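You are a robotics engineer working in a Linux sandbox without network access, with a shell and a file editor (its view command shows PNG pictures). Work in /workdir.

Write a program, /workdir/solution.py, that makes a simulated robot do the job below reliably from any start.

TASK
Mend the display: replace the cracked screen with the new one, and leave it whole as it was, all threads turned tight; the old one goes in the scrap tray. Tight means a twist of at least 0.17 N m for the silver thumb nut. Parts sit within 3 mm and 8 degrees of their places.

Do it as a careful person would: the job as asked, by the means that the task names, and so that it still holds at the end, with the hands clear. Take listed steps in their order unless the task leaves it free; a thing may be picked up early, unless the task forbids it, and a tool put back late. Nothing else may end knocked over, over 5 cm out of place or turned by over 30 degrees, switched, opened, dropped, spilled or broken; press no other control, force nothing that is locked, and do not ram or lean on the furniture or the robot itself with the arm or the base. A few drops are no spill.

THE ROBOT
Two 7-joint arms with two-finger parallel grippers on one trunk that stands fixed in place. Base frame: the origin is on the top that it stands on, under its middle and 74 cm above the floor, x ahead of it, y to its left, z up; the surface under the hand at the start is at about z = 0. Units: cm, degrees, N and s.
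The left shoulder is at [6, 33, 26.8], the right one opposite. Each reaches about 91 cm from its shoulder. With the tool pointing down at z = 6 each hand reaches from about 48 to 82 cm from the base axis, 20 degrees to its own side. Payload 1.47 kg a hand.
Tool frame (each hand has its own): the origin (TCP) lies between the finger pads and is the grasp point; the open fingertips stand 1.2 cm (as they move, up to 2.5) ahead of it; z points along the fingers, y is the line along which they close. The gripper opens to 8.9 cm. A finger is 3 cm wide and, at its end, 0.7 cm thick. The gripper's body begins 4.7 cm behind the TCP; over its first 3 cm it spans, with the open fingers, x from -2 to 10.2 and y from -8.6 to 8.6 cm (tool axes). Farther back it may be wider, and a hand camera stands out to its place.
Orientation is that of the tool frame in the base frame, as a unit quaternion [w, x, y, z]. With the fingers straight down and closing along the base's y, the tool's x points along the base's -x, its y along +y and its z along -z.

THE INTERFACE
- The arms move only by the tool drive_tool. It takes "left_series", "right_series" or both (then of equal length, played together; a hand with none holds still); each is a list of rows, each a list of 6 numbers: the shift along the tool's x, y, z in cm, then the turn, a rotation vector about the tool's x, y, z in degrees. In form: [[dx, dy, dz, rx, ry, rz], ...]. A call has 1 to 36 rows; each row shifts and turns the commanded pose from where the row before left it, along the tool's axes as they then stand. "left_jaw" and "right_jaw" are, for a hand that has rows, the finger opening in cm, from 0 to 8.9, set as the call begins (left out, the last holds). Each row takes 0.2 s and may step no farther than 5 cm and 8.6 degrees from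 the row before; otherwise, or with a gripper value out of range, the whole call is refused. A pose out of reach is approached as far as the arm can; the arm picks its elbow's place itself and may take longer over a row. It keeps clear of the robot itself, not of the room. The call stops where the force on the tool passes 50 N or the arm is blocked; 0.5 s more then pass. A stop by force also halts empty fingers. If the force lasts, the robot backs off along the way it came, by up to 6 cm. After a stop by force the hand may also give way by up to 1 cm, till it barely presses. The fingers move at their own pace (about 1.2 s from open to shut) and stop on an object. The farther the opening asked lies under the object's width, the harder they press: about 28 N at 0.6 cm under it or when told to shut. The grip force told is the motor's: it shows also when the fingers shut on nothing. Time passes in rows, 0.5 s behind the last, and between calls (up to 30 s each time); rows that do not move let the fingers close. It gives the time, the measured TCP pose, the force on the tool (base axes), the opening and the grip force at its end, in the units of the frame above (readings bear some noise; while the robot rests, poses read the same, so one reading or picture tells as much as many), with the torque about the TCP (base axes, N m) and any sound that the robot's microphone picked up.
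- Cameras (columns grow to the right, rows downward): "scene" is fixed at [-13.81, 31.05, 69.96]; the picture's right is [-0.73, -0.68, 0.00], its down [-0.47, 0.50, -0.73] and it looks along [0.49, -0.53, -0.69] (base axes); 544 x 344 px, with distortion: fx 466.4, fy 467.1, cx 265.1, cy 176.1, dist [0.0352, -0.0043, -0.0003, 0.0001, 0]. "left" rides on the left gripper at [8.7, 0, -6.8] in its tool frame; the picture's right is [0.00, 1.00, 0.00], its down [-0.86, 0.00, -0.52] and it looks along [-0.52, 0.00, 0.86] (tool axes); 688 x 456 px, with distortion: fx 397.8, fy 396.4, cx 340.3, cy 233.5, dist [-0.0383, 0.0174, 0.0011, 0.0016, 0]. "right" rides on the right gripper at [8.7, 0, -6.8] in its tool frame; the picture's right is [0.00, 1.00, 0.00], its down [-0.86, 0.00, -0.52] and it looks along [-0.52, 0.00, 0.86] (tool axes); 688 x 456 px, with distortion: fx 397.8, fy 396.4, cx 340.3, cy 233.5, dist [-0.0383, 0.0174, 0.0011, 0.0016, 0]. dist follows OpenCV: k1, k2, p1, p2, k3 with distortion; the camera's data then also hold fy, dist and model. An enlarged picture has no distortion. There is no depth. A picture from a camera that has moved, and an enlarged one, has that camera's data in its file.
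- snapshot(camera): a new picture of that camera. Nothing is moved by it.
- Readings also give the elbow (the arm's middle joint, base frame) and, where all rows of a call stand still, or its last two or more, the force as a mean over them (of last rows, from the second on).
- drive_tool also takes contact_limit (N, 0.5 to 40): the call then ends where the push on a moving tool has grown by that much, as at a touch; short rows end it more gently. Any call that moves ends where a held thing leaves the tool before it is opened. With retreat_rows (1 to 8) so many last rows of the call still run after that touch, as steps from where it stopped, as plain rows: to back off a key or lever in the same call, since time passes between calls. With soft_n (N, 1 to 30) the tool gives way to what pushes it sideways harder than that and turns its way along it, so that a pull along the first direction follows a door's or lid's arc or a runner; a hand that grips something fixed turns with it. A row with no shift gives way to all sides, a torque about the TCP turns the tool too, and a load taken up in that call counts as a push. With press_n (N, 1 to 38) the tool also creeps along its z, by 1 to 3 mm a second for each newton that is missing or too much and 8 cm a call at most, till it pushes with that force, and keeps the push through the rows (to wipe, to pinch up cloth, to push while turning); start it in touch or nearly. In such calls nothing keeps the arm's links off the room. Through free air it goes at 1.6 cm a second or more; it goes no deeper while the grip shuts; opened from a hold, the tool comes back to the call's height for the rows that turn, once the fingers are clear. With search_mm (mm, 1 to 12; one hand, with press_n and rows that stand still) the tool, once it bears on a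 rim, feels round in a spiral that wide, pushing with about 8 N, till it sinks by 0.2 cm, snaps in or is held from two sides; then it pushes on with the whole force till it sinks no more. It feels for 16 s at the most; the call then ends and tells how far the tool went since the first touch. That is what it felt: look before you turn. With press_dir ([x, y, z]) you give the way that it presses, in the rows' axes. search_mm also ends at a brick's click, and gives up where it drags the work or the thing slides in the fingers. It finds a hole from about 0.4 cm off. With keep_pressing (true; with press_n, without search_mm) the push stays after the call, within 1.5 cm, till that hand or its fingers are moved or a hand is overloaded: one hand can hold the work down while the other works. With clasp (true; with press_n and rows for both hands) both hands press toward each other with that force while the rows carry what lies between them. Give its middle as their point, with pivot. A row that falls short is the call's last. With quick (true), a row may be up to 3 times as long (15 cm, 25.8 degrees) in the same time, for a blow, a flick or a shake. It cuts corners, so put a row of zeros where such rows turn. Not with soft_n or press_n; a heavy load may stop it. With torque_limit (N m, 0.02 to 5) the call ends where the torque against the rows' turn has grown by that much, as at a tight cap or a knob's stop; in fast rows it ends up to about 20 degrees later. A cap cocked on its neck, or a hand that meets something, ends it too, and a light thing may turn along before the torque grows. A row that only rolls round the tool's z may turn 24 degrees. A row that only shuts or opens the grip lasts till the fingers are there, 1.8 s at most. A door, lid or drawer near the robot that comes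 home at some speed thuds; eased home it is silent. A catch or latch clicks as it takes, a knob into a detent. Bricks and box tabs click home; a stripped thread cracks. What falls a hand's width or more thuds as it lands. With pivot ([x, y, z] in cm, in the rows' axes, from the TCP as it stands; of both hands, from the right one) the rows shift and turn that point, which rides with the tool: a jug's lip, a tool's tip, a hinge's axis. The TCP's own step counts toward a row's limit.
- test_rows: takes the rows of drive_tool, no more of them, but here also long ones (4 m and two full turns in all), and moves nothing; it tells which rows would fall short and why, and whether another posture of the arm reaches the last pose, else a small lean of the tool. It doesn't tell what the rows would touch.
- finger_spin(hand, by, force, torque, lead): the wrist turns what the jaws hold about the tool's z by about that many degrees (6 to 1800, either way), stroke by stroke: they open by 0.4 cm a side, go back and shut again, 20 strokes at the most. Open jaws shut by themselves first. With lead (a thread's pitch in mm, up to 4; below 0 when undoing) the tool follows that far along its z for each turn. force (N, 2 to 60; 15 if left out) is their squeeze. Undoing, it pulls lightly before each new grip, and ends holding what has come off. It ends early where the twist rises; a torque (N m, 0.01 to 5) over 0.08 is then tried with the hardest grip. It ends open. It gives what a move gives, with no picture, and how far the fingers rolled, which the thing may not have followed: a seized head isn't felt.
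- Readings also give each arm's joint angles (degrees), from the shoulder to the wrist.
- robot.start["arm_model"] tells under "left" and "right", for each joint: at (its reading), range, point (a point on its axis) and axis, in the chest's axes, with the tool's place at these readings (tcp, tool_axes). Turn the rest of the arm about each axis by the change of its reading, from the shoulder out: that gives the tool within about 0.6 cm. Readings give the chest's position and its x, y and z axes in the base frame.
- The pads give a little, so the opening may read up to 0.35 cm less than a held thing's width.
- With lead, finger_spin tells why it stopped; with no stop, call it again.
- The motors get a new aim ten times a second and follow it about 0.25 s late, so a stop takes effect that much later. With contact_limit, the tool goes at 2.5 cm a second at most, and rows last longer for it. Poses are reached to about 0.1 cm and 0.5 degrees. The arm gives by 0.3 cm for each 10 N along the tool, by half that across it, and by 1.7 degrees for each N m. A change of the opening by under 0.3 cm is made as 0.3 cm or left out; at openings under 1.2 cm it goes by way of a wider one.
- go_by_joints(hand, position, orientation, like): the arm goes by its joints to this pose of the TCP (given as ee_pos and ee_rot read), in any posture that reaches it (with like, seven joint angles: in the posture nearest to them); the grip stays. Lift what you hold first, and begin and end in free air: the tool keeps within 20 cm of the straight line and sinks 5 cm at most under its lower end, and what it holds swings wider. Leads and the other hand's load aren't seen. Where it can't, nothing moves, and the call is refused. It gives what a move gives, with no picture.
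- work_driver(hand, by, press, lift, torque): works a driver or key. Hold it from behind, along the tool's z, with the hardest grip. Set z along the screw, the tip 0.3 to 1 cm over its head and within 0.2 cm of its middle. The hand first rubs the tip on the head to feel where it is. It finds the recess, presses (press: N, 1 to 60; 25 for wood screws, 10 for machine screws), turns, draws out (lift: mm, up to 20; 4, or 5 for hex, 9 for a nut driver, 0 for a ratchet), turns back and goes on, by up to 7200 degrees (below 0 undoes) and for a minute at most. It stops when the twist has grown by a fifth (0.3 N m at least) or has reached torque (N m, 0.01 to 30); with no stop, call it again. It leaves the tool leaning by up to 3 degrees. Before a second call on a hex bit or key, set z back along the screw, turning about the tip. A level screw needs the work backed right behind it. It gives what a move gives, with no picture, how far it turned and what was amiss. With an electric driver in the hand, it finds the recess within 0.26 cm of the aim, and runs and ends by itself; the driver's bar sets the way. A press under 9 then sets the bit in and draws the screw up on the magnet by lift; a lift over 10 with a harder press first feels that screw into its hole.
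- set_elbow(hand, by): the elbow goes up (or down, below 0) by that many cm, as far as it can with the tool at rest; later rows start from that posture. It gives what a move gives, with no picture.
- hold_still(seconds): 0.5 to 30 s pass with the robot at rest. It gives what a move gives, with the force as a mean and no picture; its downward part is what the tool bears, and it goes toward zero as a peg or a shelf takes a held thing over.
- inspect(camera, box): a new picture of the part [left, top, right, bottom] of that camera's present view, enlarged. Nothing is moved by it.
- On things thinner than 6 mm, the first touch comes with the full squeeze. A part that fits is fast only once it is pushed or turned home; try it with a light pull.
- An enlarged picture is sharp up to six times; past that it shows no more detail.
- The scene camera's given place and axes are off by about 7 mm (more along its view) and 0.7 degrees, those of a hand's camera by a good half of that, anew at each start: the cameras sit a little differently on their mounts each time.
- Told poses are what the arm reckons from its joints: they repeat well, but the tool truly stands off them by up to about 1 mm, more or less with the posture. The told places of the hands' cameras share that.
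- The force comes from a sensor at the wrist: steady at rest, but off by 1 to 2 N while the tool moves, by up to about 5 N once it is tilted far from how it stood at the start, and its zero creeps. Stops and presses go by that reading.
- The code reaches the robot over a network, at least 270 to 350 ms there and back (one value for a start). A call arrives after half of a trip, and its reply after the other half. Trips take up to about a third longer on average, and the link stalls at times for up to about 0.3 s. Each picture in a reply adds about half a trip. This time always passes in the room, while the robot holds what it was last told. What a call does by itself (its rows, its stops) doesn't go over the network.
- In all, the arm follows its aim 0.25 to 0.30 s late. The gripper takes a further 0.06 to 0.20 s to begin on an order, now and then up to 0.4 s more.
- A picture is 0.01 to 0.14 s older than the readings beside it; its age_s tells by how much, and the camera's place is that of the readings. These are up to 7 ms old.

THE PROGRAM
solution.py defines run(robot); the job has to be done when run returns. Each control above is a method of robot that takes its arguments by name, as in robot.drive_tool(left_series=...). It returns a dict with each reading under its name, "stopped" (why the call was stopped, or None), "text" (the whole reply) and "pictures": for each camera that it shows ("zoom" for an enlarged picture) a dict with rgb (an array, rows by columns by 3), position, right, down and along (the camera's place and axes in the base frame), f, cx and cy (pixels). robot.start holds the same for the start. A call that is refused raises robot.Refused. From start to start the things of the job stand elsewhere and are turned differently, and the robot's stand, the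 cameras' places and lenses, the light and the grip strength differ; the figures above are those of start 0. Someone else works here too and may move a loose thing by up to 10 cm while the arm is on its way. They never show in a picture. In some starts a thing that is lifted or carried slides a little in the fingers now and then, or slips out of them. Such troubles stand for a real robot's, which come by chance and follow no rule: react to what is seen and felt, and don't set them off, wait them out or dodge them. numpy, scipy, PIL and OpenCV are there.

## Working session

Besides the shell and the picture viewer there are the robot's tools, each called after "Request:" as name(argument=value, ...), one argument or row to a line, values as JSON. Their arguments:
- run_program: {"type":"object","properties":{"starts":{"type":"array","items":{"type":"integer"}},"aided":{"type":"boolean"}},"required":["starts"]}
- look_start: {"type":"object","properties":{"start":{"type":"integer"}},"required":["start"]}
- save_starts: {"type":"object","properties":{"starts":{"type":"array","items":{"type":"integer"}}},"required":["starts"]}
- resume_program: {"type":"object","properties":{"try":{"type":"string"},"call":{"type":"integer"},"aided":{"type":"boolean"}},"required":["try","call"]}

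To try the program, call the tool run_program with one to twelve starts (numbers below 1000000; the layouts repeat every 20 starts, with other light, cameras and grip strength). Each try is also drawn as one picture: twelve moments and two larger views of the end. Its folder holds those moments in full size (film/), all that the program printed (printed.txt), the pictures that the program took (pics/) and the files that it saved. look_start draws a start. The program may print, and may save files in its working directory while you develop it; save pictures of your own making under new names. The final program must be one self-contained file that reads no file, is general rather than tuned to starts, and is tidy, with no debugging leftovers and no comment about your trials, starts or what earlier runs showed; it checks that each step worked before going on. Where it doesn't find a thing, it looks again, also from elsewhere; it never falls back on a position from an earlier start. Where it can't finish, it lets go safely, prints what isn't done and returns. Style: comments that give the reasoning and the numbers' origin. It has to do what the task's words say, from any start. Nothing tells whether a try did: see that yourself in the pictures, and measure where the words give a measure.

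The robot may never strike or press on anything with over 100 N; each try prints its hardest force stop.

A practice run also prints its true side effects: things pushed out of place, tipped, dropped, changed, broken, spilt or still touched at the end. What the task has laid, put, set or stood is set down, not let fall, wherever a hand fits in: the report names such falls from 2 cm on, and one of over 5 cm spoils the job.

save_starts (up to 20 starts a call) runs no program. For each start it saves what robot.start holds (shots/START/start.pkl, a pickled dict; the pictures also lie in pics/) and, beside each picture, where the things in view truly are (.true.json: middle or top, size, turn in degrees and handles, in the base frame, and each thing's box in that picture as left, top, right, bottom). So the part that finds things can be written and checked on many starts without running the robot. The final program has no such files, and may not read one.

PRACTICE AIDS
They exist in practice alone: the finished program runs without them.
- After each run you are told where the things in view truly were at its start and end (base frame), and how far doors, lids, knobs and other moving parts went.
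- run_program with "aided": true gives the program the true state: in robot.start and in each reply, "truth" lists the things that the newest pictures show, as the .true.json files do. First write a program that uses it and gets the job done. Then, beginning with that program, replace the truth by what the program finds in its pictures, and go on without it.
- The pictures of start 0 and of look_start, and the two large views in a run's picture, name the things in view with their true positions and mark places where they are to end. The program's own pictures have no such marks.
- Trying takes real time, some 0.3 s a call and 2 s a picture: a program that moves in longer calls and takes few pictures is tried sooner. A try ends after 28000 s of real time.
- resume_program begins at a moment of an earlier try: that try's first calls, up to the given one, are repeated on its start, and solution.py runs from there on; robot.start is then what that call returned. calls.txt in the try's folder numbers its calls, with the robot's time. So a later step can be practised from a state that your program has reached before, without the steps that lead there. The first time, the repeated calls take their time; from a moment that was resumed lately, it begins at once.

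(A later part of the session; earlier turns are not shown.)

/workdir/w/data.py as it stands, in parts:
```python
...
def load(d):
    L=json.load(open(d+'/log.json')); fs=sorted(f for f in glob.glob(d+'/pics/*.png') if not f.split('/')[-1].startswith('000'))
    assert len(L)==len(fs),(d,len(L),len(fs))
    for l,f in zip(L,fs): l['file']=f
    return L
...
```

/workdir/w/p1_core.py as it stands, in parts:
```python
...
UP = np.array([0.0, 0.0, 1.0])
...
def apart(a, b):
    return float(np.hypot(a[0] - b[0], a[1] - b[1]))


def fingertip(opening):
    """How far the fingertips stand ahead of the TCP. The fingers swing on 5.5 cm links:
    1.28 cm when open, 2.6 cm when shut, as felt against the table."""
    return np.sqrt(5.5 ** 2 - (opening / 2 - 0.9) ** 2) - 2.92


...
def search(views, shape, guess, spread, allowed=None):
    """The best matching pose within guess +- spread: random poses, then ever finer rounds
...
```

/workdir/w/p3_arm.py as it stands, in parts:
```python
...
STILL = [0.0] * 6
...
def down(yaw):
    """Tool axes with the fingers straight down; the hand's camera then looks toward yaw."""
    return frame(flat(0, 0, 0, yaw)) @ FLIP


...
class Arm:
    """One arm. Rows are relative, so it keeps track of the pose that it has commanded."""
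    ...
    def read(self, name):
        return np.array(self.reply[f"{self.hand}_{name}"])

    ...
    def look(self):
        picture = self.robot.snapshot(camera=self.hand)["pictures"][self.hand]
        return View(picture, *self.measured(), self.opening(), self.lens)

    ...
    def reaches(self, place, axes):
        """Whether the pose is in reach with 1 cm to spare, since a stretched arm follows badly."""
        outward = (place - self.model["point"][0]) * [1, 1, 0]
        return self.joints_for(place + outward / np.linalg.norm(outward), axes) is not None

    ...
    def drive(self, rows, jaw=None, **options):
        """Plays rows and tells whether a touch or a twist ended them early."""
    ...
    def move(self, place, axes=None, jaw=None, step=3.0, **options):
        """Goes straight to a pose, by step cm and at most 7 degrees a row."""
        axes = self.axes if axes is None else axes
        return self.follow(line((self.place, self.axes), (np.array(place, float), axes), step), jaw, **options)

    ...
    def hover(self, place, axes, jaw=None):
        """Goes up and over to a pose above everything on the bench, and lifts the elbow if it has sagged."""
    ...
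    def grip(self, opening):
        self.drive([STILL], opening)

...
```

```bash
cd /workdir && python - <<'E'
import json
for s in (0,8):
    L=json.load(open(f'runs/020_start{s}/log2.json'))['log']
    for n in (16,19,20,21,22,28,29,30,31,34,35,36,37,40,41,42):
        l=L[n]
        print(s,n,l['tag'],round(l['w'],2),[round(x,2) for x in l['p']],[(t['name'][:10],[round(x,2) for x in t['centre']],t['yaw']) for t in l['truth'] if 'centre' in t and t['centre'][1]>-5 and t['centre'][2]<4 and 'rack' not in t['name']])
E
sed -n 118,130p runs/020_start0/calls.txt | cut -c1-250
```

```text
0 16 recognise<lay 6.75 [39.71, 5.48, 12.01] [('new screen', [25.5, 5.5, 1.6], -87.0), ('black fron', [39.7, 5.4, 1.6], -90.0), ('yellow die', [35.5, 22.5, 1.9], -90.0), ('black stop', [41.5, 22.5, 0.9], -90.0), ('steel dowe', [23.9, 22.6, 2.0], -90.0), ('yellow die', [35.5, 29.0, 1.9], -90.0), ('black stop', [41.5, 29.0, 0.9], -90.0), ('window pun', [28.9, 29.2, 1.8], -90.0)]
0 19 recognise<take 5.59 [27.93, -13.87, 4.65] [('new screen', [25.5, 5.5, 1.6], -87.0), ('black fron', [39.7, 5.4, 1.6], -90.0), ('yellow die', [35.5, 22.5, 1.9], -90.0), ('black stop', [41.5, 22.5, 0.9], -90.0)]
0 20 check_grip<carry 5.59 [32.27, 5.61, 4.94] [('new screen', [25.5, 5.5, 1.6], -87.0), ('clear cove', [32.2, 5.5, 3.5], -90.0), ('black fron', [39.7, 5.4, 1.6], -90.0), ('yellow die', [35.5, 22.5, 1.9], -90.0), ('black stop', [41.5, 22.5, 0.9], -90.0)]
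0 21 recognise<lay 6.37 [32.28, 5.61, 12.04] [('new screen', [25.0, 5.5, 1.6], -88.0), ('clear cove', [32.3, 5.6, 1.4], -90.0), ('black fron', [39.9, 5.3, 1.6], -90.0), ('pilot punc', [28.9, 20.6, 1.8], -90.0), ('yellow die', [35.5, 22.5, 1.9], -90.0), ('steel dowe', [23.9, 22.6, 2.0], -90.0), ('square pun', [28.9, 24.6, 1.8], -90.0), ('black stop', [41.5, 22.5, 0.9], -90.0), ('steel dowe', [23.9, 27.4, 2.0], -90.0), ('yellow die', [35.5, 29.0, 1.9], -90.0), ('window pun', [28.9, 29.2, 1.8], -90.0)]
0 22 scrap<do 6.37 [27.98, -13.94, 11.99] [('new screen', [25.0, 5.5, 1.6], -88.0), ('clear cove', [32.3, 5.6, 1.4], -90.0), ('black fron', [39.9, 5.3, 1.6], -90.0), ('yellow die', [35.5, 22.5, 1.9], -90.0), ('black stop', [41.5, 22.5, 0.9], -90.0)]
0 28 find_studs<over_studs 6.99 [27.95, -13.9, 11.99] [('new screen', [25.0, 5.5, 1.6], -88.0), ('clear cove', [32.3, 5.6, 1.4], -90.0), ('black fron', [39.9, 5.3, 1.6], -90.0), ('yellow die', [35.5, 22.5, 1.9], -90.0), ('black stop', [41.5, 22.5, 0.9], -90.0)]
0 29 recognise<find 5.99 [25.39, 5.5, 12.0] [('new screen', [25.0, 5.5, 1.6], -88.0), ('clear cove', [32.3, 5.6, 1.4], -90.0), ('black fron', [39.9, 5.3, 1.6], -90.0), ('pilot punc', [28.9, 20.6, 1.8], -90.0), ('steel dowe', [23.9, 22.6, 2.0], -90.0), ('square pun', [28.9, 24.6, 1.8], -90.0), ('yellow die', [35.5, 22.5, 1.9], -90.0), ('steel dowe', [23.9, 27.4, 2.0], -90.0), ('black stop', [41.5, 22.5, 0.9], -90.0), ('window pun', [28.9, 29.2, 1.8], -90.0)]
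0 30 recognise<take 5.99 [24.92, 5.66, 5.67] [('new screen', [25.0, 5.5, 1.6], -88.0), ('clear cove', [32.3, 5.6, 1.4], -90.0), ('black fron', [39.9, 5.3, 1.6], -90.0), ('yellow die', [35.5, 22.5, 1.9], -90.0), ('black stop', [41.5, 22.5, 0.9], -90.0)]
0 31 recognise<take 5.21 [24.97, 5.61, 3.65] [('new screen', [24.9, 5.5, 1.6], -88.0), ('clear cove', [32.3, 5.6, 1.4], -90.0), ('black fron', [39.9, 5.3, 1.6], -90.0), ('yellow die', [35.5, 22.5, 1.9], -90.0), ('black stop', [41.5, 22.5, 0.9], -90.0)]
0 34 find_studs<over_studs 6.99 [27.92, -13.84, 12.03] [('clear cove', [32.3, 5.6, 1.4], -90.0), ('black fron', [39.9, 5.3, 1.6], -90.0), ('yellow die', [35.5, 22.5, 1.9], -90.0), ('black stop', [41.5, 22.5, 0.9], -90.0)]
0 35 recognise<find 6.4 [32.18, 5.55, 11.96] [('clear cove', [32.3, 5.6, 1.4], -90.0), ('black fron', [39.9, 5.3, 1.6], -90.0), ('pilot punc', [28.9, 20.6, 1.8], -90.0), ('yellow die', [35.5, 22.5, 1.9], -90.0), ('steel dowe', [23.9, 22.6, 2.0], -90.0), ('square pun', [28.9, 24.6, 1.8], -90.0), ('black stop', [41.5, 22.5, 0.9], -90.0), ('steel dowe', [23.9, 27.4, 2.0], -90.0), ('yellow die', [35.5, 29.0, 1.9], -90.0), ('window pun', [28.9, 29.2, 1.8], -90.0)]
0 36 recognise<take 6.4 [32.18, 5.58, 4.78] [('clear cove', [32.3, 5.6, 1.4], -90.0), ('black fron', [39.9, 5.3, 1.6], -90.0), ('yellow die', [35.5, 22.5, 1.9], -90.0), ('black stop', [41.5, 22.5, 0.9], -90.0)]
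0 37 recognise<take 5.59 [32.25, 5.65, 2.85] [('clear cove', [32.2, 5.5, 1.4], -90.0), ('black fron', [39.9, 5.3, 1.6], -90.0), ('yellow die', [35.5, 22.5, 1.9], -90.0), ('black stop', [41.5, 22.5, 0.9], -90.0)]
0 40 find_studs<over_studs 6.97 [27.88, -13.92, 12.0] [('black fron', [39.9, 5.3, 1.6], -90.0), ('yellow die', [35.5, 22.5, 1.9], -90.0), ('black stop', [41.5, 22.5, 0.9], -90.0)]
0 41 recognise<find 6.97 [39.56, 5.43, 11.96] [('black fron', [39.9, 5.3, 1.6], -90.0), ('yellow die', [35.5, 22.5, 1.9], -90.0), ('black stop', [41.5, 22.5, 0.9], -90.0), ('yellow die', [35.5, 29.0, 1.9], -90.0), ('black stop', [41.5, 29.0, 0.9], -90.0)]
0 42 recognise<take 6.67 [39.84, 5.41, 4.64] [('black fron', [39.9, 5.3, 1.6], -90.0), ('black stop', [41.5, 22.5, 0.9], -90.0), ('yellow die', [35.5, 22.5, 1.9], -90.0)]
8 16 recognise<lay 6.75 [34.64, -4.19, 11.99] [('new screen', [20.5, -4.5, 1.6], -87.0), ('black fron', [34.7, -4.5, 1.6], -90.0), ('yellow die', [30.5, 12.5, 1.9], -90.0), ('black stop', [36.5, 12.5, 0.9], -90.0), ('pilot punc', [23.9, 10.6, 1.8], -90.0), ('square pun', [23.9, 14.6, 1.8], -90.0), ('steel dowe', [18.9, 12.6, 2.0], -90.0), ('yellow die', [30.5, 19.0, 1.9], -90.0), ('black stop', [36.5, 19.0, 0.9], -90.0)]
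8 19 recognise<find 6.35 [23.24, -23.71, 11.99] [('new screen', [20.5, -4.5, 1.6], -87.0), ('black fron', [34.7, -4.5, 1.6], -90.0), ('pilot punc', [23.9, 10.6, 1.8], -90.0), ('steel dowe', [18.9, 12.6, 2.0], -90.0), ('yellow die', [30.5, 12.5, 1.9], -90.0), ('square pun', [23.9, 14.6, 1.8], -90.0), ('black stop', [36.5, 12.5, 0.9], -90.0), ('window pun', [23.9, 19.2, 1.8], -90.0)]
8 20 recognise<take 6.35 [23.11, -23.72, 6.55] [('new screen', [20.5, -4.5, 1.6], -87.0), ('black fron', [34.7, -4.5, 1.6], -90.0), ('pilot punc', [23.9, 10.6, 1.8], -90.0), ('steel dowe', [18.9, 12.6, 2.0], -90.0), ('yellow die', [30.5, 12.5, 1.9], -90.0), ('square pun', [23.9, 14.6, 1.8], -90.0), ('black stop', [36.5, 12.5, 0.9], -90.0), ('window pun', [23.9, 19.2, 1.8], -90.0)]
8 21 recognise<take 5.6 [23.04, -23.74, 4.64] [('new screen', [20.5, -4.5, 1.6], -87.0), ('black fron', [34.7, -4.5, 1.6], -90.0), ('pilot punc', [23.9, 10.6, 1.8], -90.0), ('steel dowe', [18.9, 12.6, 2.0], -90.0), ('yellow die', [30.5, 12.5, 1.9], -90.0), ('square pun', [23.9, 14.6, 1.8], -90.0), ('black stop', [36.5, 12.5, 0.9], -90.0), ('window pun', [23.9, 19.2, 1.8], -90.0)]
8 22 check_grip<carry 5.6 [27.3, -4.19, 5.0] [('new screen', [20.5, -4.5, 1.6], -87.0), ('clear cove', [27.3, -4.5, 3.6], -90.0), ('black fron', [34.7, -4.5, 1.6], -90.0), ('pilot punc', [23.9, 10.6, 1.8], -90.0), ('yellow die', [30.5, 12.5, 1.9], -90.0), ('steel dowe', [18.9, 12.6, 2.0], -90.0), ('square pun', [23.9, 14.6, 1.8], -90.0), ('black stop', [36.5, 12.5, 0.9], -90.0), ('yellow die', [30.5, 19.0, 1.9], -90.0), ('window pun', [23.9, 19.2, 1.8], -90.0)]
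8 28 check_grip<carry 5.2 [32.48, -30.22, 4.46] [('new screen', [20.1, -4.5, 1.6], -87.0), ('clear cove', [27.4, -4.5, 1.4], -90.0), ('black fron', [35.0, -4.5, 1.6], -90.0), ('pilot punc', [23.9, 10.6, 1.8], -90.0), ('yellow die', [30.5, 12.5, 1.9], -90.0), ('black stop', [36.5, 12.5, 0.9], -90.0), ('steel dowe', [18.9, 12.6, 2.0], -90.0)]
8 29 recognise<lay 6.0 [32.49, -30.2, 12.02] [('new screen', [20.1, -4.5, 1.6], -87.0), ('clear cove', [27.4, -4.5, 1.4], -90.0), ('black fron', [35.0, -4.5, 1.6], -90.0), ('pilot punc', [23.9, 10.6, 1.8], -90.0), ('yellow die', [30.5, 12.5, 1.9], -90.0), ('black stop', [36.5, 12.5, 0.9], -90.0)]
8 30 scrap<do 8.88 [32.34, -30.3, 27.94] [('new screen', [20.1, -4.5, 1.6], -87.0), ('clear cove', [27.4, -4.5, 1.4], -90.0), ('black fron', [35.0, -4.5, 1.6], -90.0), ('yellow die', [30.5, 12.5, 1.9], -90.0), ('yellow die', [30.5, 19.0, 1.9], -90.0), ('square pun', [23.9, 14.6, 1.8], -90.0), ('pilot punc', [23.9, 10.6, 1.8], -90.0), ('window pun', [23.9, 19.2, 1.8], -90.0), ('black stop', [36.5, 12.5, 0.9], -90.0)]
8 31 calibrate<g 8.88 [32.39, -30.25, 15.97] [('new screen', [20.1, -4.5, 1.6], -87.0), ('clear cove', [27.4, -4.5, 1.4], -90.0), ('black fron', [35.0, -4.5, 1.6], -90.0), ('yellow die', [30.5, 12.5, 1.9], -90.0), ('yellow die', [30.5, 19.0, 1.9], -90.0), ('square pun', [23.9, 14.6, 1.8], -90.0), ('pilot punc', [23.9, 10.6, 1.8], -90.0), ('window pun', [23.9, 19.2, 1.8], -90.0), ('black stop', [36.5, 12.5, 0.9], -90.0)]
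8 34 calibrate<g 8.88 [32.42, -30.29, 19.04] [('new screen', [20.1, -4.5, 1.6], -87.0), ('clear cove', [27.4, -4.5, 1.4], -90.0), ('black fron', [35.0, -4.5, 1.6], -90.0), ('yellow die', [30.5, 12.5, 1.9], -90.0), ('yellow die', [30.5, 19.0, 1.9], -90.0), ('square pun', [23.9, 14.6, 1.8], -90.0), ('pilot punc', [23.9, 10.6, 1.8], -90.0), ('window pun', [23.9, 19.2, 1.8], -90.0), ('black stop', [36.5, 12.5, 0.9], -90.0)]
8 35 calibrate<g 8.88 [32.41, -30.31, 11.03] [('new screen', [20.1, -4.5, 1.6], -87.0), ('clear cove', [27.4, -4.5, 1.4], -90.0), ('black fron', [35.0, -4.5, 1.6], -90.0), ('yellow die', [30.5, 12.5, 1.9], -90.0), ('yellow die', [30.5, 19.0, 1.9], -90.0), ('square pun', [23.9, 14.6, 1.8], -90.0), ('pilot punc', [23.9, 10.6, 1.8], -90.0), ('window pun', [23.9, 19.2, 1.8], -90.0), ('black stop', [36.5, 12.5, 0.9], -90.0)]
8 36 recognise<find 6.0 [32.39, -30.45, 12.0] [('new screen', [20.1, -4.5, 1.6], -87.0), ('clear cove', [27.4, -4.5, 1.4], -90.0), ('black fron', [35.0, -4.5, 1.6], -90.0), ('yellow die', [30.5, 12.5, 1.9], -90.0), ('yellow die', [30.5, 19.0, 1.9], -90.0), ('square pun', [23.9, 14.6, 1.8], -90.0), ('pilot punc', [23.9, 10.6, 1.8], -90.0), ('window pun', [23.9, 19.2, 1.8], -90.0), ('black stop', [36.5, 12.5, 0.9], -90.0)]
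8 37 recognise<take 6.0 [32.36, -30.39, 4.49] [('new screen', [20.1, -4.5, 1.6], -87.0), ('clear cove', [27.4, -4.5, 1.4], -90.0), ('black fron', [35.0, -4.5, 1.6], -90.0), ('yellow die', [30.5, 12.5, 1.9], -90.0), ('yellow die', [30.5, 19.0, 1.9], -90.0), ('square pun', [23.9, 14.6, 1.8], -90.0), ('pilot punc', [23.9, 10.6, 1.8], -90.0), ('window pun', [23.9, 19.2, 1.8], -90.0), ('black stop', [36.5, 12.5, 0.9], -90.0)]
8 40 recognise<lay 6.0 [26.65, -44.08, 11.97] [('new screen', [20.1, -4.5, 1.6], -87.0), ('clear cove', [27.4, -4.5, 1.4], -90.0), ('black fron', [35.0, -4.5, 1.6], -90.0), ('yellow die', [30.5, 12.5, 1.9], -90.0), ('yellow die', [30.5, 19.0, 1.9], -90.0), ('square pun', [23.9, 14.6, 1.8], -90.0), ('pilot punc', [23.9, 10.6, 1.8], -90.0), ('window pun', [23.9, 19.2, 1.8], -90.0), ('black stop', [36.5, 12.5, 0.9], -90.0), ('steel dowe', [18.9, 12.6, 2.0], -90.0)]
8 41 find_studs<over_studs 7.0 [23.0, -23.83, 11.98] [('new screen', [20.1, -4.5, 1.6], -87.0), ('clear cove', [27.4, -4.5, 1.4], -90.0), ('black fron', [35.0, -4.5, 1.6], -90.0), ('pilot punc', [23.9, 10.6, 1.8], -90.0), ('steel dowe', [18.9, 12.6, 2.0], -90.0), ('yellow die', [30.5, 12.5, 1.9], -90.0), ('square pun', [23.9, 14.6, 1.8], -90.0), ('black stop', [36.5, 12.5, 0.9], -90.0), ('window pun', [23.9, 19.2, 1.8], -90.0)]
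8 42 recognise<find 6.0 [20.44, -4.31, 11.94] [('new screen', [20.1, -4.5, 1.6], -87.0), ('clear cove', [27.4, -4.5, 1.4], -90.0), ('black fron', [35.0, -4.5, 1.6], -90.0), ('pilot punc', [23.9, 10.6, 1.8], -90.0), ('steel dowe', [18.9, 12.6, 2.0], -90.0), ('square pun', [23.9, 14.6, 1.8], -90.0), ('yellow die', [30.5, 12.5, 1.9], -90.0), ('steel dowe', [18.9, 17.4, 2.0], -90.0), ('black stop', [36.5, 12.5, 0.9], -90.0), ('window pun', [23.9, 19.2, 1.8], -90.0), ('yellow die', [30.5, 19.0, 1.9], -90.0)]
118 278.2 s drive_tool
119 278.6 s snapshot
120 281.4 s drive_tool
121 284.5 s drive_tool
122 284.8 s snapshot
123 286.2 s drive_tool
124 290.9 s drive_tool
125 292.1 s drive_tool
126 293.4 s drive_tool
127 295.0 s drive_tool
128 295.3 s snapshot
129 298.0 s drive_tool
130 299.2 s go_by_joints
```

```bash
cd /workdir && cp solution.py w/sol_020.py && cat > solution.py <<'E'
def run(robot):
    def show(tag):
        r = robot.snapshot(camera='left')
        print(tag, r['left_grip_width'], r['left_ee_pos'], [(t['name'][:10], t['centre'], t['yaw']) for t in r['truth'] if t['name'].startswith(('new', 'clear', 'black fr'))])
    show('start')
    for w in (5.9, 6.2, 6.5, 6.8):
        r = robot.drive_tool(left_series=[[0]*6], left_jaw=w)
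        show(w)
E
```

```text
(no output)
```

Request:
resume_program(
  try="020_start0",
  call=125,
  aided=true,
)

```text
start 0: the program crashed; ended at 293 s after 1 calls; force stops 0; side effects: rp window is still touched; picture: runs/021_start0/film.png
truly, at the start (base frame, cm): new screen middle [25.5, 5.5, 1.6], turned -87.0 degrees; clear cover window middle [28.0, -14.0, 3.2], turned -90.0 degrees; black front bezel middle [28.0, -14.0, 3.8], turned -90.0 degrees; silver thumb nut middle [28.0, -8.4, 4.9], turned -90.0 degrees; silver thumb nut middle [28.0, -19.6, 4.9], turned -90.0 degrees; cracked screen middle [28.0, -14.0, 2.6], turned -90.0 degrees; scrap tray top [31.5, -34.0, 0.4], turned -90.0 degrees; scrap tray middle [31.5, -34.0, 1.1], turned -90.0 degrees; panel back case middle [28.0, -14.0, 2.9], turned -90.0 degrees; display leaflet middle [59.6, -19.3, 13.3], turned -95.0 degrees; yellow die spring middle [35.5, 22.5, 1.9], turned -90.0 degrees; black stop cap middle [41.5, 22.5, 0.9], turned -90.0 degrees; black stop cap middle [41.5, 29.0, 0.9], turned -90.0 degrees
truly, at the end (base frame, cm): new screen middle [25.5, 5.5, 1.6], turned -87.0 degrees; clear cover window middle [32.3, 5.5, 1.4], turned -90.0 degrees; black front bezel middle [39.7, 5.4, 1.6], turned -90.0 degrees; silver thumb nut middle [35.9, -8.4, 0.8], turned 23.0 degrees; silver thumb nut middle [35.9, -19.6, 0.8], turned 23.0 degrees; cracked screen middle [27.9, -14.0, 2.6], turned -90.0 degrees; scrap tray top [31.5, -34.0, 0.4], turned -90.0 degrees; yellow die spring middle [35.5, 22.5, 1.9], turned -90.0 degrees; black stop cap middle [41.5, 22.5, 0.9], turned -90.0 degrees; panel back case middle [27.9, -14.0, 2.9], turned -90.0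 degrees; black stop cap middle [41.5, 29.0, 0.9], turned -90.0 degrees; display leaflet middle [59.6, -19.3, 13.3], turned -95.0 degrees; scrap tray middle [31.5, -34.0, 1.1], turned -90.0 degrees
Traceback (most recent call last):
  File "solution.py", line 5, in run
    show('start')
    ~~~~^^^^^^^^^
  File "solution.py", line 4, in show
    print(tag, r['left_grip_width'], r['left_ee_pos'], [(t['name'][:10], t['centre'], t['yaw']) for t in r['truth'] if t['name'].startswith(('new', 'clear', 'black fr'))])
               ~^^^^^^^^^^^^^^^^^^^
KeyError: 'left_grip_width'
```

```bash
cd /workdir && cat > solution.py <<'E'
def run(robot):
    def show(tag, d):
        r = robot.snapshot(camera='left')
        print(tag, d['left_grip_width'], d['left_ee_pos'], [(t['name'][:10], t['centre'], t['yaw']) for t in r['truth'] if t['name'].startswith(('new', 'clear', 'black fr'))])
    show('start', robot.start)
    for w in (5.9, 6.2, 6.5, 6.8):
        r = robot.drive_tool(left_series=[[0]*6], left_jaw=w)
        show(w, r)
E
```

```text
(no output)
```

Request:
resume_program(
  try="020_start0",
  call=125,
  aided=true,
)

```text
start 0: the program ran to its end; ended at 301 s after 9 calls; force stops 0; side effects: rp screen is still touched; picture: runs/022_start0/film.png
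truly, at the start (base frame, cm): new screen middle [25.5, 5.5, 1.6], turned -87.0 degrees; clear cover window middle [28.0, -14.0, 3.2], turned -90.0 degrees; black front bezel middle [28.0, -14.0, 3.8], turned -90.0 degrees; silver thumb nut middle [28.0, -8.4, 4.9], turned -90.0 degrees; silver thumb nut middle [28.0, -19.6, 4.9], turned -90.0 degrees; cracked screen middle [28.0, -14.0, 2.6], turned -90.0 degrees; scrap tray top [31.5, -34.0, 0.4], turned -90.0 degrees; scrap tray middle [31.5, -34.0, 1.1], turned -90.0 degrees; panel back case middle [28.0, -14.0, 2.9], turned -90.0 degrees; display leaflet middle [59.6, -19.3, 13.3], turned -95.0 degrees; yellow die spring middle [35.5, 22.5, 1.9], turned -90.0 degrees; black stop cap middle [41.5, 22.5, 0.9], turned -90.0 degrees; black stop cap middle [41.5, 29.0, 0.9], turned -90.0 degrees
truly, at the end (base frame, cm): new screen middle [24.9, 5.6, 1.6], turned -88.0 degrees; clear cover window middle [32.3, 5.5, 1.4], turned -90.0 degrees; black front bezel middle [40.1, 5.3, 1.6], turned -90.0 degrees; silver thumb nut middle [35.9, -8.4, 0.8], turned 23.0 degrees; silver thumb nut middle [35.9, -19.6, 0.8], turned 23.0 degrees; cracked screen middle [27.9, -14.0, 2.6], turned -90.0 degrees; scrap tray top [31.5, -34.0, 0.4], turned -90.0 degrees; yellow die spring middle [35.5, 22.5, 1.9], turned -90.0 degrees; black stop cap middle [41.5, 22.5, 0.9], turned -90.0 degrees; panel back case middle [27.9, -14.0, 2.9], turned -90.0 degrees; black stop cap middle [41.5, 29.0, 0.9], turned -90.0 degrees; display leaflet middle [59.6, -19.3, 13.3], turned -95.0 degrees; scrap tray middle [31.5, -34.0, 1.1], turned -90.0 degrees
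start 5.59 [32.35, 5.58, 2.85] [('new screen', [25.5, 5.5, 1.6], -87.0), ('clear cove', [32.3, 5.5, 1.4], -90.0), ('black fron', [39.7, 5.4, 1.6], -90.0)]
5.9 5.89 [32.36, 5.58, 2.85] [('new screen', [25.3, 5.5, 1.6], -87.0), ('clear cove', [32.3, 5.5, 1.4], -90.0), ('black fron', [39.7, 5.4, 1.6], -90.0)]
6.2 6.16 [32.32, 5.61, 2.84] [('new screen', [25.1, 5.6, 1.6], -88.0), ('clear cove', [32.3, 5.5, 1.4], -90.0), ('black fron', [39.8, 5.3, 1.6], -90.0)]
6.5 6.48 [32.33, 5.61, 2.84] [('new screen', [25.0, 5.6, 1.6], -88.0), ('clear cove', [32.3, 5.5, 1.4], -90.0), ('black fron', [39.9, 5.3, 1.6], -90.0)]
6.8 6.75 [32.33, 5.61, 2.84] [('new screen', [24.9, 5.6, 1.6], -88.0), ('clear cove', [32.3, 5.5, 1.4], -90.0), ('black fron', [40.1, 5.3, 1.6], -90.0)]
```

```bash
cd /workdir && ls runs | tr '\n' ' '; echo; grep -il "left the tool" runs/*/printed.txt; for f in $(grep -il "left the tool" runs/*/printed.txt); do echo == $f; grep -i -B1 -A2 "left the tool" $f | cut -c1-260; done | head -90
```

```text
002_start0 003_start0 004_start0 005_start0 006_start1 006_start8 007_start8 008_start8 009_start8 010_start8 011_start8 012_start8 013_start8 014_start0 014_start2 015_start0 015_start2 016_start1 016_start10 016_start3 016_start4 016_start5 016_start6 016_start7 016_start9 017_start11 017_start12 017_start13 017_start14 017_start15 017_start16 017_start17 017_start18 017_start19 017_start25 017_start27 017_start28 018_start14 019_start14 019_start15 019_start18 019_start2 019_start7 020_start0 020_start8 021_start0 022_start0 
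runs/016_start7/printed.txt
runs/017_start14/printed.txt
runs/017_start15/printed.txt
runs/017_start18/printed.txt
runs/018_start14/printed.txt
runs/019_start14/printed.txt
runs/019_start7/printed.txt
== runs/016_start7/printed.txt
  held bezel lifted t225 [-0.09 -0.04  1.95] tilt 0 w 5.99 27.4
    !! t227 ['stopped in row 4 (left hand): the held thing left the tool; the commanded pose is now the measured one'] [32.45 -6.9   8.03] 4.96
  LOST bezel over ([33.0, -6.5, 0.4], -90.0, 0) 4.96
  MOVED bezel [32.5  -6.91  8.06] -> [33.  -6.5  0.4] -90.0 0 t234
--
  held new lifted t323 [-0.04 -0.01  2.27] tilt 0 w 5.22 27.6
    !! t326 ['stopped in row 7 (left hand): the held thing left the tool; the commanded pose is now the measured one'] [ 22.89 -14.05   8.29] 3.59
  LOST new over studs ([22.7, -13.9, 4.2], -93.0, 14) 4.11
  MOVED new [ 22.9  -14.     8.26] -> [ 22.7 -13.9   4.2] -93.0 14 t335
== runs/017_start14/printed.txt
  held bezel over t229 [ 0.08 -0.08  1.92] tilt 0 w 6.0 26.8
    !! t232 ['stopped in row 6 (left hand): the held thing left the tool; the commanded pose is now the measured one'] [32.46 -6.94  3.23] 4.96
  put bezel dz 0.70 True
   -> ([32.0, -7.1, 0.4], -88.0, 0)
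--
  held new gripped t303 [-0.01 -0.01  2.16] tilt 0 w 5.2 28.0
    !! t305 ['stopped in row 6 (left hand): the held thing left the tool; the commanded pose is now the measured one'] [20.5   5.48  6.25] 4.12
  LOST new lifted ([20.5, 5.5, 1.6], -88.0, 0) 4.12
  held new gripped t321 [ 0.   -0.08  2.16] tilt 0 w 5.2 27.6
  held new lifted t325 [-0.01 -0.02  2.2 ] tilt 0 w 5.2 27.5
    !! t327 ['stopped in row 6 (left hand): the held thing left the tool; the commanded pose is now the measured one'] [22.54 -9.88  8.23] 3.84
  LOST new over studs ([21.3, -4.5, 3.6], -93.0, 27) 4.12
  MOVED new [22.53 -9.89  8.26] -> [21.3 -4.5  3.6] -93.0 27 t336
== runs/017_start15/printed.txt
  held window lifted t380 [0.03 0.01 1.82] tilt 0 w 5.59 27.9
    !! t383 ['stopped in row 7 (left hand): the held thing left the tool; the commanded pose is now the measured one'] [ 28.87 -16.91   7.68] 4.52
  LOST window over studs ([31.8, -16.2, 2.1], -90.0, 44) 4.52
  MOVED window [ 28.87 -16.91   7.64] -> [ 31.8 -16.2   2.1] -90.0 44 t394
== runs/017_start18/printed.txt
  held cracked lifted t269 [-0.03 -0.01  2.17] tilt 0 w 5.22 28.1
    !! t272 ['stopped in row 7 (left hand): the held thing left the tool; the commanded pose is now the measured one'] [ 23.89 -22.99   8.34] 4.07
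  LOST cracked over ([17.7, -22.4, 1.2], -30.0, 18) 4.07
  MOVED cracked [ 23.91 -22.98   8.33] -> [ 17.7 -22.4   1.2] -30.0 18 t279
== runs/018_start14/printed.txt
  held new lifted t313 [ 0.02 -0.03  2.36] tilt 1 w 5.2 28.4
    !! t316 ['stopped in row 7 (left hand): the held thing left the tool; the commanded pose is now the measured one'] [20.72  5.09  4.42] 3.6
  LOST new low ([20.9, 5.2, 1.6], -87.0, 0) 4.16
                                                                                                                                                                                                                                                                    
== runs/019_start14/printed.txt
5 t124 depth 1.04 []
    !! t143 ['stopped in row 9 (left hand): the held thing left the tool; the commanded pose is now the measured one'] [26.47  5.43  7.18] 4.16
6 t144 depth 5.56 [('lift', array([0.11, 0.01, 4.52]), 0, 4.16)]
7 t158 depth 1.10 []
== runs/019_start7/printed.txt
5 t121 depth 1.06 []
    !! t140 ['stopped in row 9 (left hand): the held thing left the tool; the commanded pose is now the measured one'] [26.45  5.52  6.77] 4.14
6 t141 depth 5.15 [('lift', array([-0.12, -0.05,  4.13]), 0, 4.14)]
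7 t155 depth 1.11 []
8 t177 depth 1.14 []
    !! t196 ['stopped in row 9 (left hand): the held thing left the tool; the commanded pose is now the measured one'] [20.55  5.37  7.12] 4.14
9 t197 depth 5.51 [('lift', array([-0.14,  0.19,  4.48]), 0, 4.14)]
    !! t209 ['stopped in row 6 (left hand): the held thing left the tool; the commanded pose is now the measured one'] [20.34  5.52  5.16] 4.14
10 t210 depth 3.54 [('lift', array([ 0.  , -0.02,  2.52]), 0, 4.14)]
11 t226 depth 1.39 [('lift', array([0.01, 0.01, 0.35]), 0, 5.22)]
```

```bash
cd /workdir && cat > w/x1.py <<'E'

HOVER = 12
def run(robot):
    arm = Arm(robot, 'left', 0)
    rng = np.random.default_rng(SEED)
    def nut():
        r = robot.snapshot(camera='left')
        c = [t for t in r['truth'] if 'nut' in t['name'] and 'centre' in t and apart(t['centre'], [27.95, -8.4]) > 0.6]
        return c[0] if c else None
    arm.move(arm.place + UP, down(90))
    for i in range(14):
        way = rng.choice([-1, 1]); x = rng.uniform(28.5, 35)
        z = lambda x: 3.0 + np.clip(6.4 - 0.75 * (x - 32), 2, 6.4)
        x0 = x - way * 1.0
        arm.move([*arm.place[:2], 9.6]); arm.move([x0, -19.55, 9.6], down(90)); arm.move([x0, -19.55, z(x0)])
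        try: arm.move([x0 + way * 3, -19.55, z(x0 + way * 3)], jaw=2.9, step=1.0)
        except Trouble as e: print(e)
        arm.move([*arm.place[:2], 20], jaw=8.9); arm.move([30, -19.5, 20]); arm.drive([STILL] * 6)
        t = nut(); print(i, way, round(x, 1), t and {k: v for k, v in t.items() if k in ('centre', 'yaw', 'tilt', 'size')})
        if t is None or t.get('tilt', 0) % 180 > 20:
            for yaw in (45, 90, 150):
                arm.move([*t['centre'][:2], 12], down(yaw)); print(nut())
            return
        c = t['centre']
        yaw = 90 if abs(c[0] - 28) < 2 or c[0] > 34.5 else 10
        arm.move([c[0], c[1], 12], down(yaw), jaw=3.2)
        arm.move([c[0], c[1], c[2] - 0.45 + fingertip(2.32)], step=0.5, contact_limit=5); arm.grip(1.3)
E
(cat w/p1_core.py w/p2_shapes.py w/p3_arm.py w/x1.py; echo "SEED=1") > solution.py
```

```text
(no output)
```

Request:
resume_program(
  try="020_start0",
  call=48,
  aided=true,
)

```text
start 0: the program ran to its end; ended at 164 s after 26 calls; force stops 0; side effects: none; picture: runs/023_start0/film.png
truly, at the start (base frame, cm): new screen middle [25.5, 5.5, 1.6], turned -87.0 degrees; clear cover window middle [28.0, -14.0, 3.2], turned -90.0 degrees; black front bezel middle [28.0, -14.0, 3.8], turned -90.0 degrees; silver thumb nut middle [28.0, -8.4, 4.9], turned -90.0 degrees; silver thumb nut middle [28.0, -19.6, 4.9], turned -90.0 degrees; cracked screen middle [28.0, -14.0, 2.6], turned -90.0 degrees; scrap tray top [31.5, -34.0, 0.4], turned -90.0 degrees; scrap tray middle [31.5, -34.0, 1.1], turned -90.0 degrees; panel back case middle [28.0, -14.0, 2.9], turned -90.0 degrees; display leaflet middle [59.6, -19.3, 13.3], turned -95.0 degrees; yellow die spring middle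 [35.5, 22.5, 1.9], turned -90.0 degrees; black stop cap middle [41.5, 22.5, 0.9], turned -90.0 degrees; black stop cap middle [41.5, 29.0, 0.9], turned -90.0 degrees
truly, at the end (base frame, cm): new screen middle [25.5, 5.5, 1.6], turned -87.0 degrees; clear cover window middle [28.0, -14.0, 3.2], turned -90.0 degrees; black front bezel middle [28.0, -14.0, 3.8], turned -90.0 degrees; silver thumb nut middle [28.0, -8.4, 4.9], turned -90.0 degrees; silver thumb nut middle [29.5, -19.6, 5.2], turned 29.0 degrees; cracked screen middle [28.0, -14.0, 2.6], turned -90.0 degrees; scrap tray top [31.5, -34.0, 0.4], turned -90.0 degrees; panel back case middle [28.0, -14.0, 2.9], turned -90.0 degrees; scrap tray middle [31.5, -34.0, 1.1], turned -90.0 degrees; display leaflet middle [59.6, -19.3, 13.3], turned -95.0 degrees
0 -1 34.7 {'centre': [35.3, -19.3, 0.8], 'size': [2.4, 2.4, 1.5], 'yaw': 16.0, 'tilt': 0}
1 1 29.4 {'centre': [29.5, -19.6, 5.2], 'size': [2.4, 2.4, 1.5], 'yaw': 29.0, 'tilt': 39}
{'name': 'silver thumb nut', 'centre': [29.5, -19.6, 5.2], 'size': [2.4, 2.4, 1.5], 'yaw': 29.0, 'tilt': 39, 'foot_top_z': [3.6, 6.8]}
{'name': 'silver thumb nut', 'centre': [29.5, -19.6, 5.2], 'size': [2.4, 2.4, 1.5], 'yaw': 29.0, 'tilt': 39, 'foot_top_z': [3.6, 6.8]}
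{'name': 'silver thumb nut', 'centre': [29.5, -19.6, 5.2], 'size': [2.4, 2.4, 1.5], 'yaw': 29.0, 'tilt': 39, 'foot_top_z': [3.6, 6.8]}
```

```bash
cd /workdir && python - <<'E'
s=open('w/x1.py').read()
a=s.index("        if t is None or"); 
s=s[:a]+'''        if t is None: return
        c = t['centre']
        if t.get('tilt', 0) % 180 > 20:
            for yaw in (45, 90, 150):
                arm.move([*c[:2], 12], down(yaw)); arm.look()
        for again in range(3):
            c = t['centre']
            arm.move([c[0], c[1], 12], down(90)); arm.move([c[0], c[1], 12], down(5), jaw=3.4)
            arm.move([c[0], c[1], c[2] - 0.45 + fingertip(2.32)], step=0.5, contact_limit=5); arm.grip(1.3)
            if t.get('tilt', 0) % 180 < 10 or t.get('tilt', 0) % 180 > 170: break
            arm.move([*arm.place[:2], 10]); arm.move([36, -19.5, 10], down(90))
            if 45 < t['tilt'] < 135: arm.move(arm.place, down(90) @ Rotation.from_rotvec([0, PITCH_BY, 0], degrees=True).as_matrix())
            print('cam z', robot.snapshot(camera='left')['pictures']['left']['position'])
            arm.move([36, -19.5, 1], step=0.3, contact_limit=3); arm.grip(3.4)
            arm.move(arm.place - 4 * arm.axes[:, 2]); arm.move([*arm.place[:2], 12], down(90))
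            t = nut(); print('   ->', t['centre'], t['tilt'])
'''
open('w/x1.py','w').write(s)
E
(cat w/p1_core.py w/p2_shapes.py w/p3_arm.py w/x1.py; echo "SEED=2; PITCH_BY=-60") > solution.py; cat w/mont.py; ls runs/023_start0/pics | tail
```

```text
import sys,cv2,numpy as np,glob
# usage: mont.py out cols w files...
out,cols,w=sys.argv[1],int(sys.argv[2]),int(sys.argv[3]); fs=sys.argv[4:]
h=w*456//688
a=[]
for f in fs:
    im=cv2.resize(cv2.imread(f),(w,h),interpolation=cv2.INTER_AREA); cv2.putText(im,f.split('/')[-1][:-4],(4,14),0,.45,(0,255,255),1); a.append(im)
while len(a)%cols: a.append(a[0]*0)
cv2.imwrite(out,np.vstack([np.hstack(a[i:i+cols]) for i in range(0,len(a),cols)]))
076_left.json
076_left.png
089_left.json
089_left.png
091_left.json
091_left.png
094_left.json
094_left.png
096_left.json
096_left.png
```

Request:
resume_program(
  try="020_start0",
  call=48,
  aided=true,
)

```text
start 0: the program crashed; ended at 186 s after 34 calls; force stops 0; side effects: rp nut1 is still touched; picture: runs/024_start0/film.png
truly, at the start (base frame, cm): new screen middle [25.5, 5.5, 1.6], turned -87.0 degrees; clear cover window middle [28.0, -14.0, 3.2], turned -90.0 degrees; black front bezel middle [28.0, -14.0, 3.8], turned -90.0 degrees; silver thumb nut middle [28.0, -8.4, 4.9], turned -90.0 degrees; silver thumb nut middle [28.0, -19.6, 4.9], turned -90.0 degrees; cracked screen middle [28.0, -14.0, 2.6], turned -90.0 degrees; scrap tray top [31.5, -34.0, 0.4], turned -90.0 degrees; scrap tray middle [31.5, -34.0, 1.1], turned -90.0 degrees; panel back case middle [28.0, -14.0, 2.9], turned -90.0 degrees; display leaflet middle [59.6, -19.3, 13.3], turned -95.0 degrees; yellow die spring middle [35.5, 22.5, 1.9], turned -90.0 degrees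; black stop cap middle [41.5, 22.5, 0.9], turned -90.0 degrees; black stop cap middle [41.5, 29.0, 0.9], turned -90.0 degrees
truly, at the end (base frame, cm): new screen middle [25.5, 5.5, 1.6], turned -87.0 degrees; clear cover window middle [28.0, -14.0, 3.2], turned -90.0 degrees; black front bezel middle [28.0, -14.0, 3.8], turned -90.0 degrees; silver thumb nut middle [28.0, -8.4, 4.9], turned -90.0 degrees; silver thumb nut middle [35.9, -18.6, 8.1], turned 168.0 degrees; cracked screen middle [28.0, -14.0, 2.6], turned -90.0 degrees; scrap tray top [31.5, -34.0, 0.4], turned -90.0 degrees; panel back case middle [28.0, -14.0, 2.9], turned -90.0 degrees; scrap tray middle [31.5, -34.0, 1.1], turned -90.0 degrees; display leaflet middle [59.6, -19.3, 13.3], turned -95.0 degrees; yellow die spring middle [35.5, 22.5, 1.9], turned -90.0 degrees; black stop cap middle [41.5, 22.5, 0.9], turned -90.0 degrees
0 1 30.4 {'centre': [29.8, -19.5, 4.9], 'size': [2.4, 2.4, 1.5], 'yaw': 18.0, 'tilt': 0}
1 -1 33.8 {'centre': [33.6, -19.4, 1.1], 'size': [2.4, 2.4, 1.5], 'yaw': 89.0, 'tilt': 90}
Traceback (most recent call last):
  File "solution.py", line 640, in run
    if 45 < t['tilt'] < 135: arm.move(arm.place, down(90) @ Rotation.from_rotvec([0, PITCH_BY, 0], degrees=True).as_matrix())
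                             ~~~~~~~~^^^^^^^^^^^^^^^^^^^^^^^^^^^^^^^^^^^^^^^^^^^^^^^^^^^^^^^^^^^^^^^^^^^^^^^^^^^^^^^^^^^^^^^^
  File "solution.py", line 563, in move
    return self.follow(line((self.place, self.axes), (np.array(place, float), axes), step), jaw, **options)
           ~~~~~~~~~~~^^^^^^^^^^^^^^^^^^^^^^^^^^^^^^^^^^^^^^^^^^^^^^^^^^^^^^^^^^^^^^^^^^^^^^^^^^^^^^^^^^^^^
  File "solution.py", line 558, in follow
    return any(self.drive(rows[first:first + 36], jaw, **options) for first in range(0, len(rows), 36))
  File "solution.py", line 558, in <genexpr>
    return any(self.drive(rows[first:first + 36], jaw, **options) for first in range(0, len(rows), 36))
               ~~~~~~~~~~^^^^^^^^^^^^^^^^^^^^^^^^^^^^^^^^^^^^^^^^
  File "solution.py", line 551, in drive
    raise Trouble("the arm fell short of its aim")
<run_path>.Trouble: the arm fell short of its aim
```

```bash
cd /workdir && ls runs/024_start0/pics/*.png | tail -8; python w/mont.py w/a.png 3 520 runs/023_start0/pics/09[146]_left.png $(ls runs/024_start0/pics/*_left.png | tail -4) runs/024_start0/film/$(ls runs/024_start0/film | tail -1); ls runs/024_start0/film
```

```text
runs/024_start0/pics/076_left.png
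runs/024_start0/pics/091_left.png
runs/024_start0/pics/093_left.png
runs/024_start0/pics/096_left.png
runs/024_start0/pics/098_left.png
00_122s.png
01_128s.png
02_128s.png
03_135s.png
04_143s.png
05_152s.png
06_152s.png
07_162s.png
08_172s.png
09_184s.png
10_184s.png
11_186s.png
```

View /workdir/w/a.png

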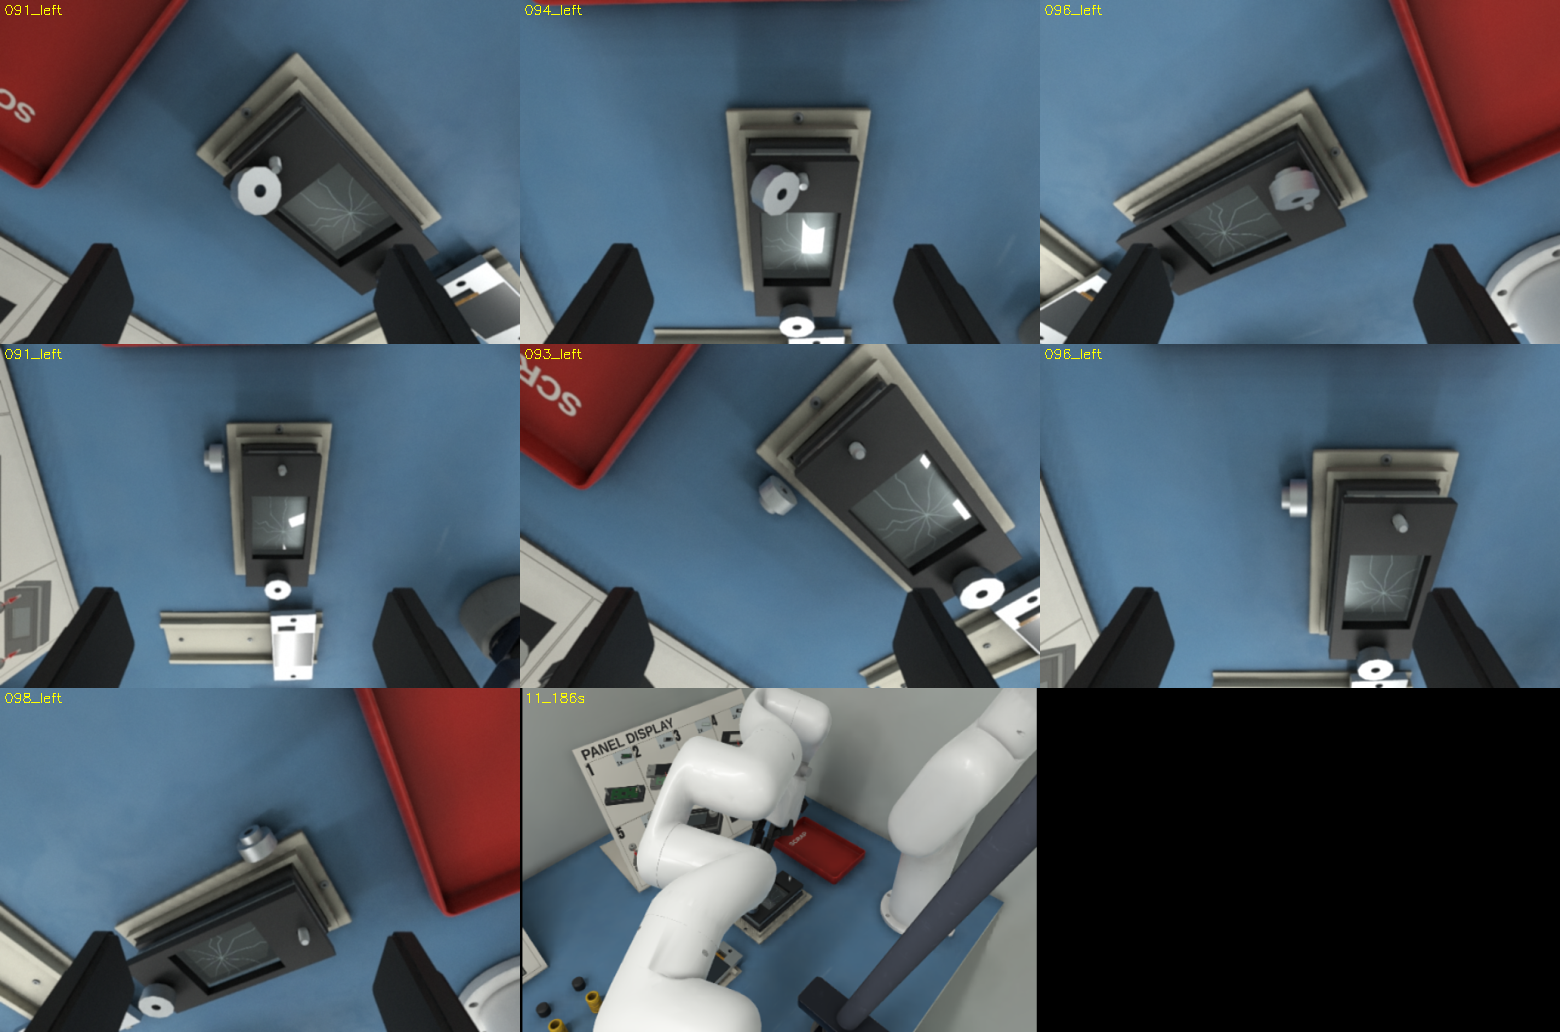

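```bash
cd /workdir && python - <<'E'
import cv2,numpy as np
c=[('024_start0/pics/096_left.png',(338,205)),('024_start0/pics/093_left.png',(340,203)),('024_start0/pics/098_left.png',(340,208)),('023_start0/pics/091_left.png',(342,250)),('023_start0/pics/094_left.png',(340,250)),('023_start0/pics/096_left.png',(338,250))]
o=[cv2.resize(cv2.imread('runs/'+f)[y-45:y+45,x-45:x+45],None,fx=5,fy=5,interpolation=cv2.INTER_CUBIC) for f,(x,y) in c]
cv2.imwrite('w/a.png',np.vstack([np.hstack(o[:3]),np.hstack(o[3:])]))
E
```

```text
(no output)
```

View /workdir/w/a.png

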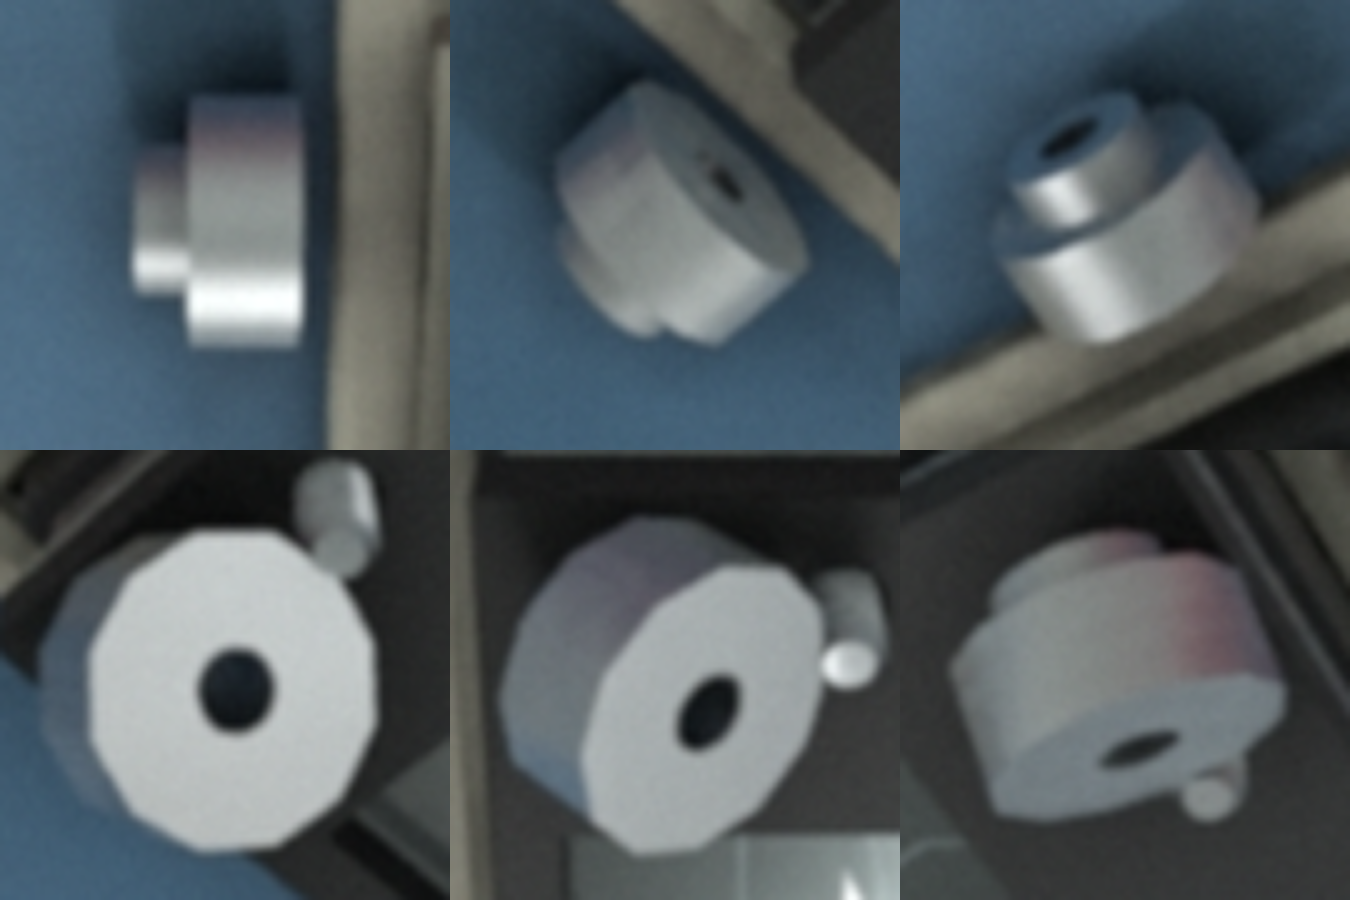

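```bash
cd /workdir && cat > w/x2.py <<'E'

HOVER = 12
def run(robot):
    arm = Arm(robot, 'left', 0)
    print(arm.model['range'].tolist())
    arm.move([*arm.place[:2], 14], jaw=8.9)
    for x, y in ((23, -14), (23, -24), (28, -24), (36, -24), (31, -30), (20, 5), (40, 5), (16, -14)):
        try: arm.hover([x, y, 14], down(90), 3.4)
        except Trouble as e: print(x, y, e); continue
        out = []
        for way in (-1, 1):
            t = robot.test_rows(left_series=[[0, 0, 8, 0, 0, 0]] + [[0, 0, 0, 0, 0, 15 * way]] * 16)['text']
            m = re.search(r"fall short: row (\d+)(.*)", t); out.append((90 - way * 15 * (int(m.group(1)) - 2), m.group(2)[:90]) if m else None)
        print(x, y, arm.read('joint angles'), out)
        for h in (0, 45, 90, 135, 180, 225, 270):
            ok = [a for a in (-30, -15, 15, 30, 45, 60) if arm.reaches(np.array([x, y, 3.0]), down(h) @ Rotation.from_rotvec([0, a, 0], degrees=True).as_matrix())]
            print('    ', h, ok, end='')
        print()
E
(cat w/p1_core.py w/p2_shapes.py w/p3_arm.py w/x2.py) > solution.py
```

```text
(no output)
```

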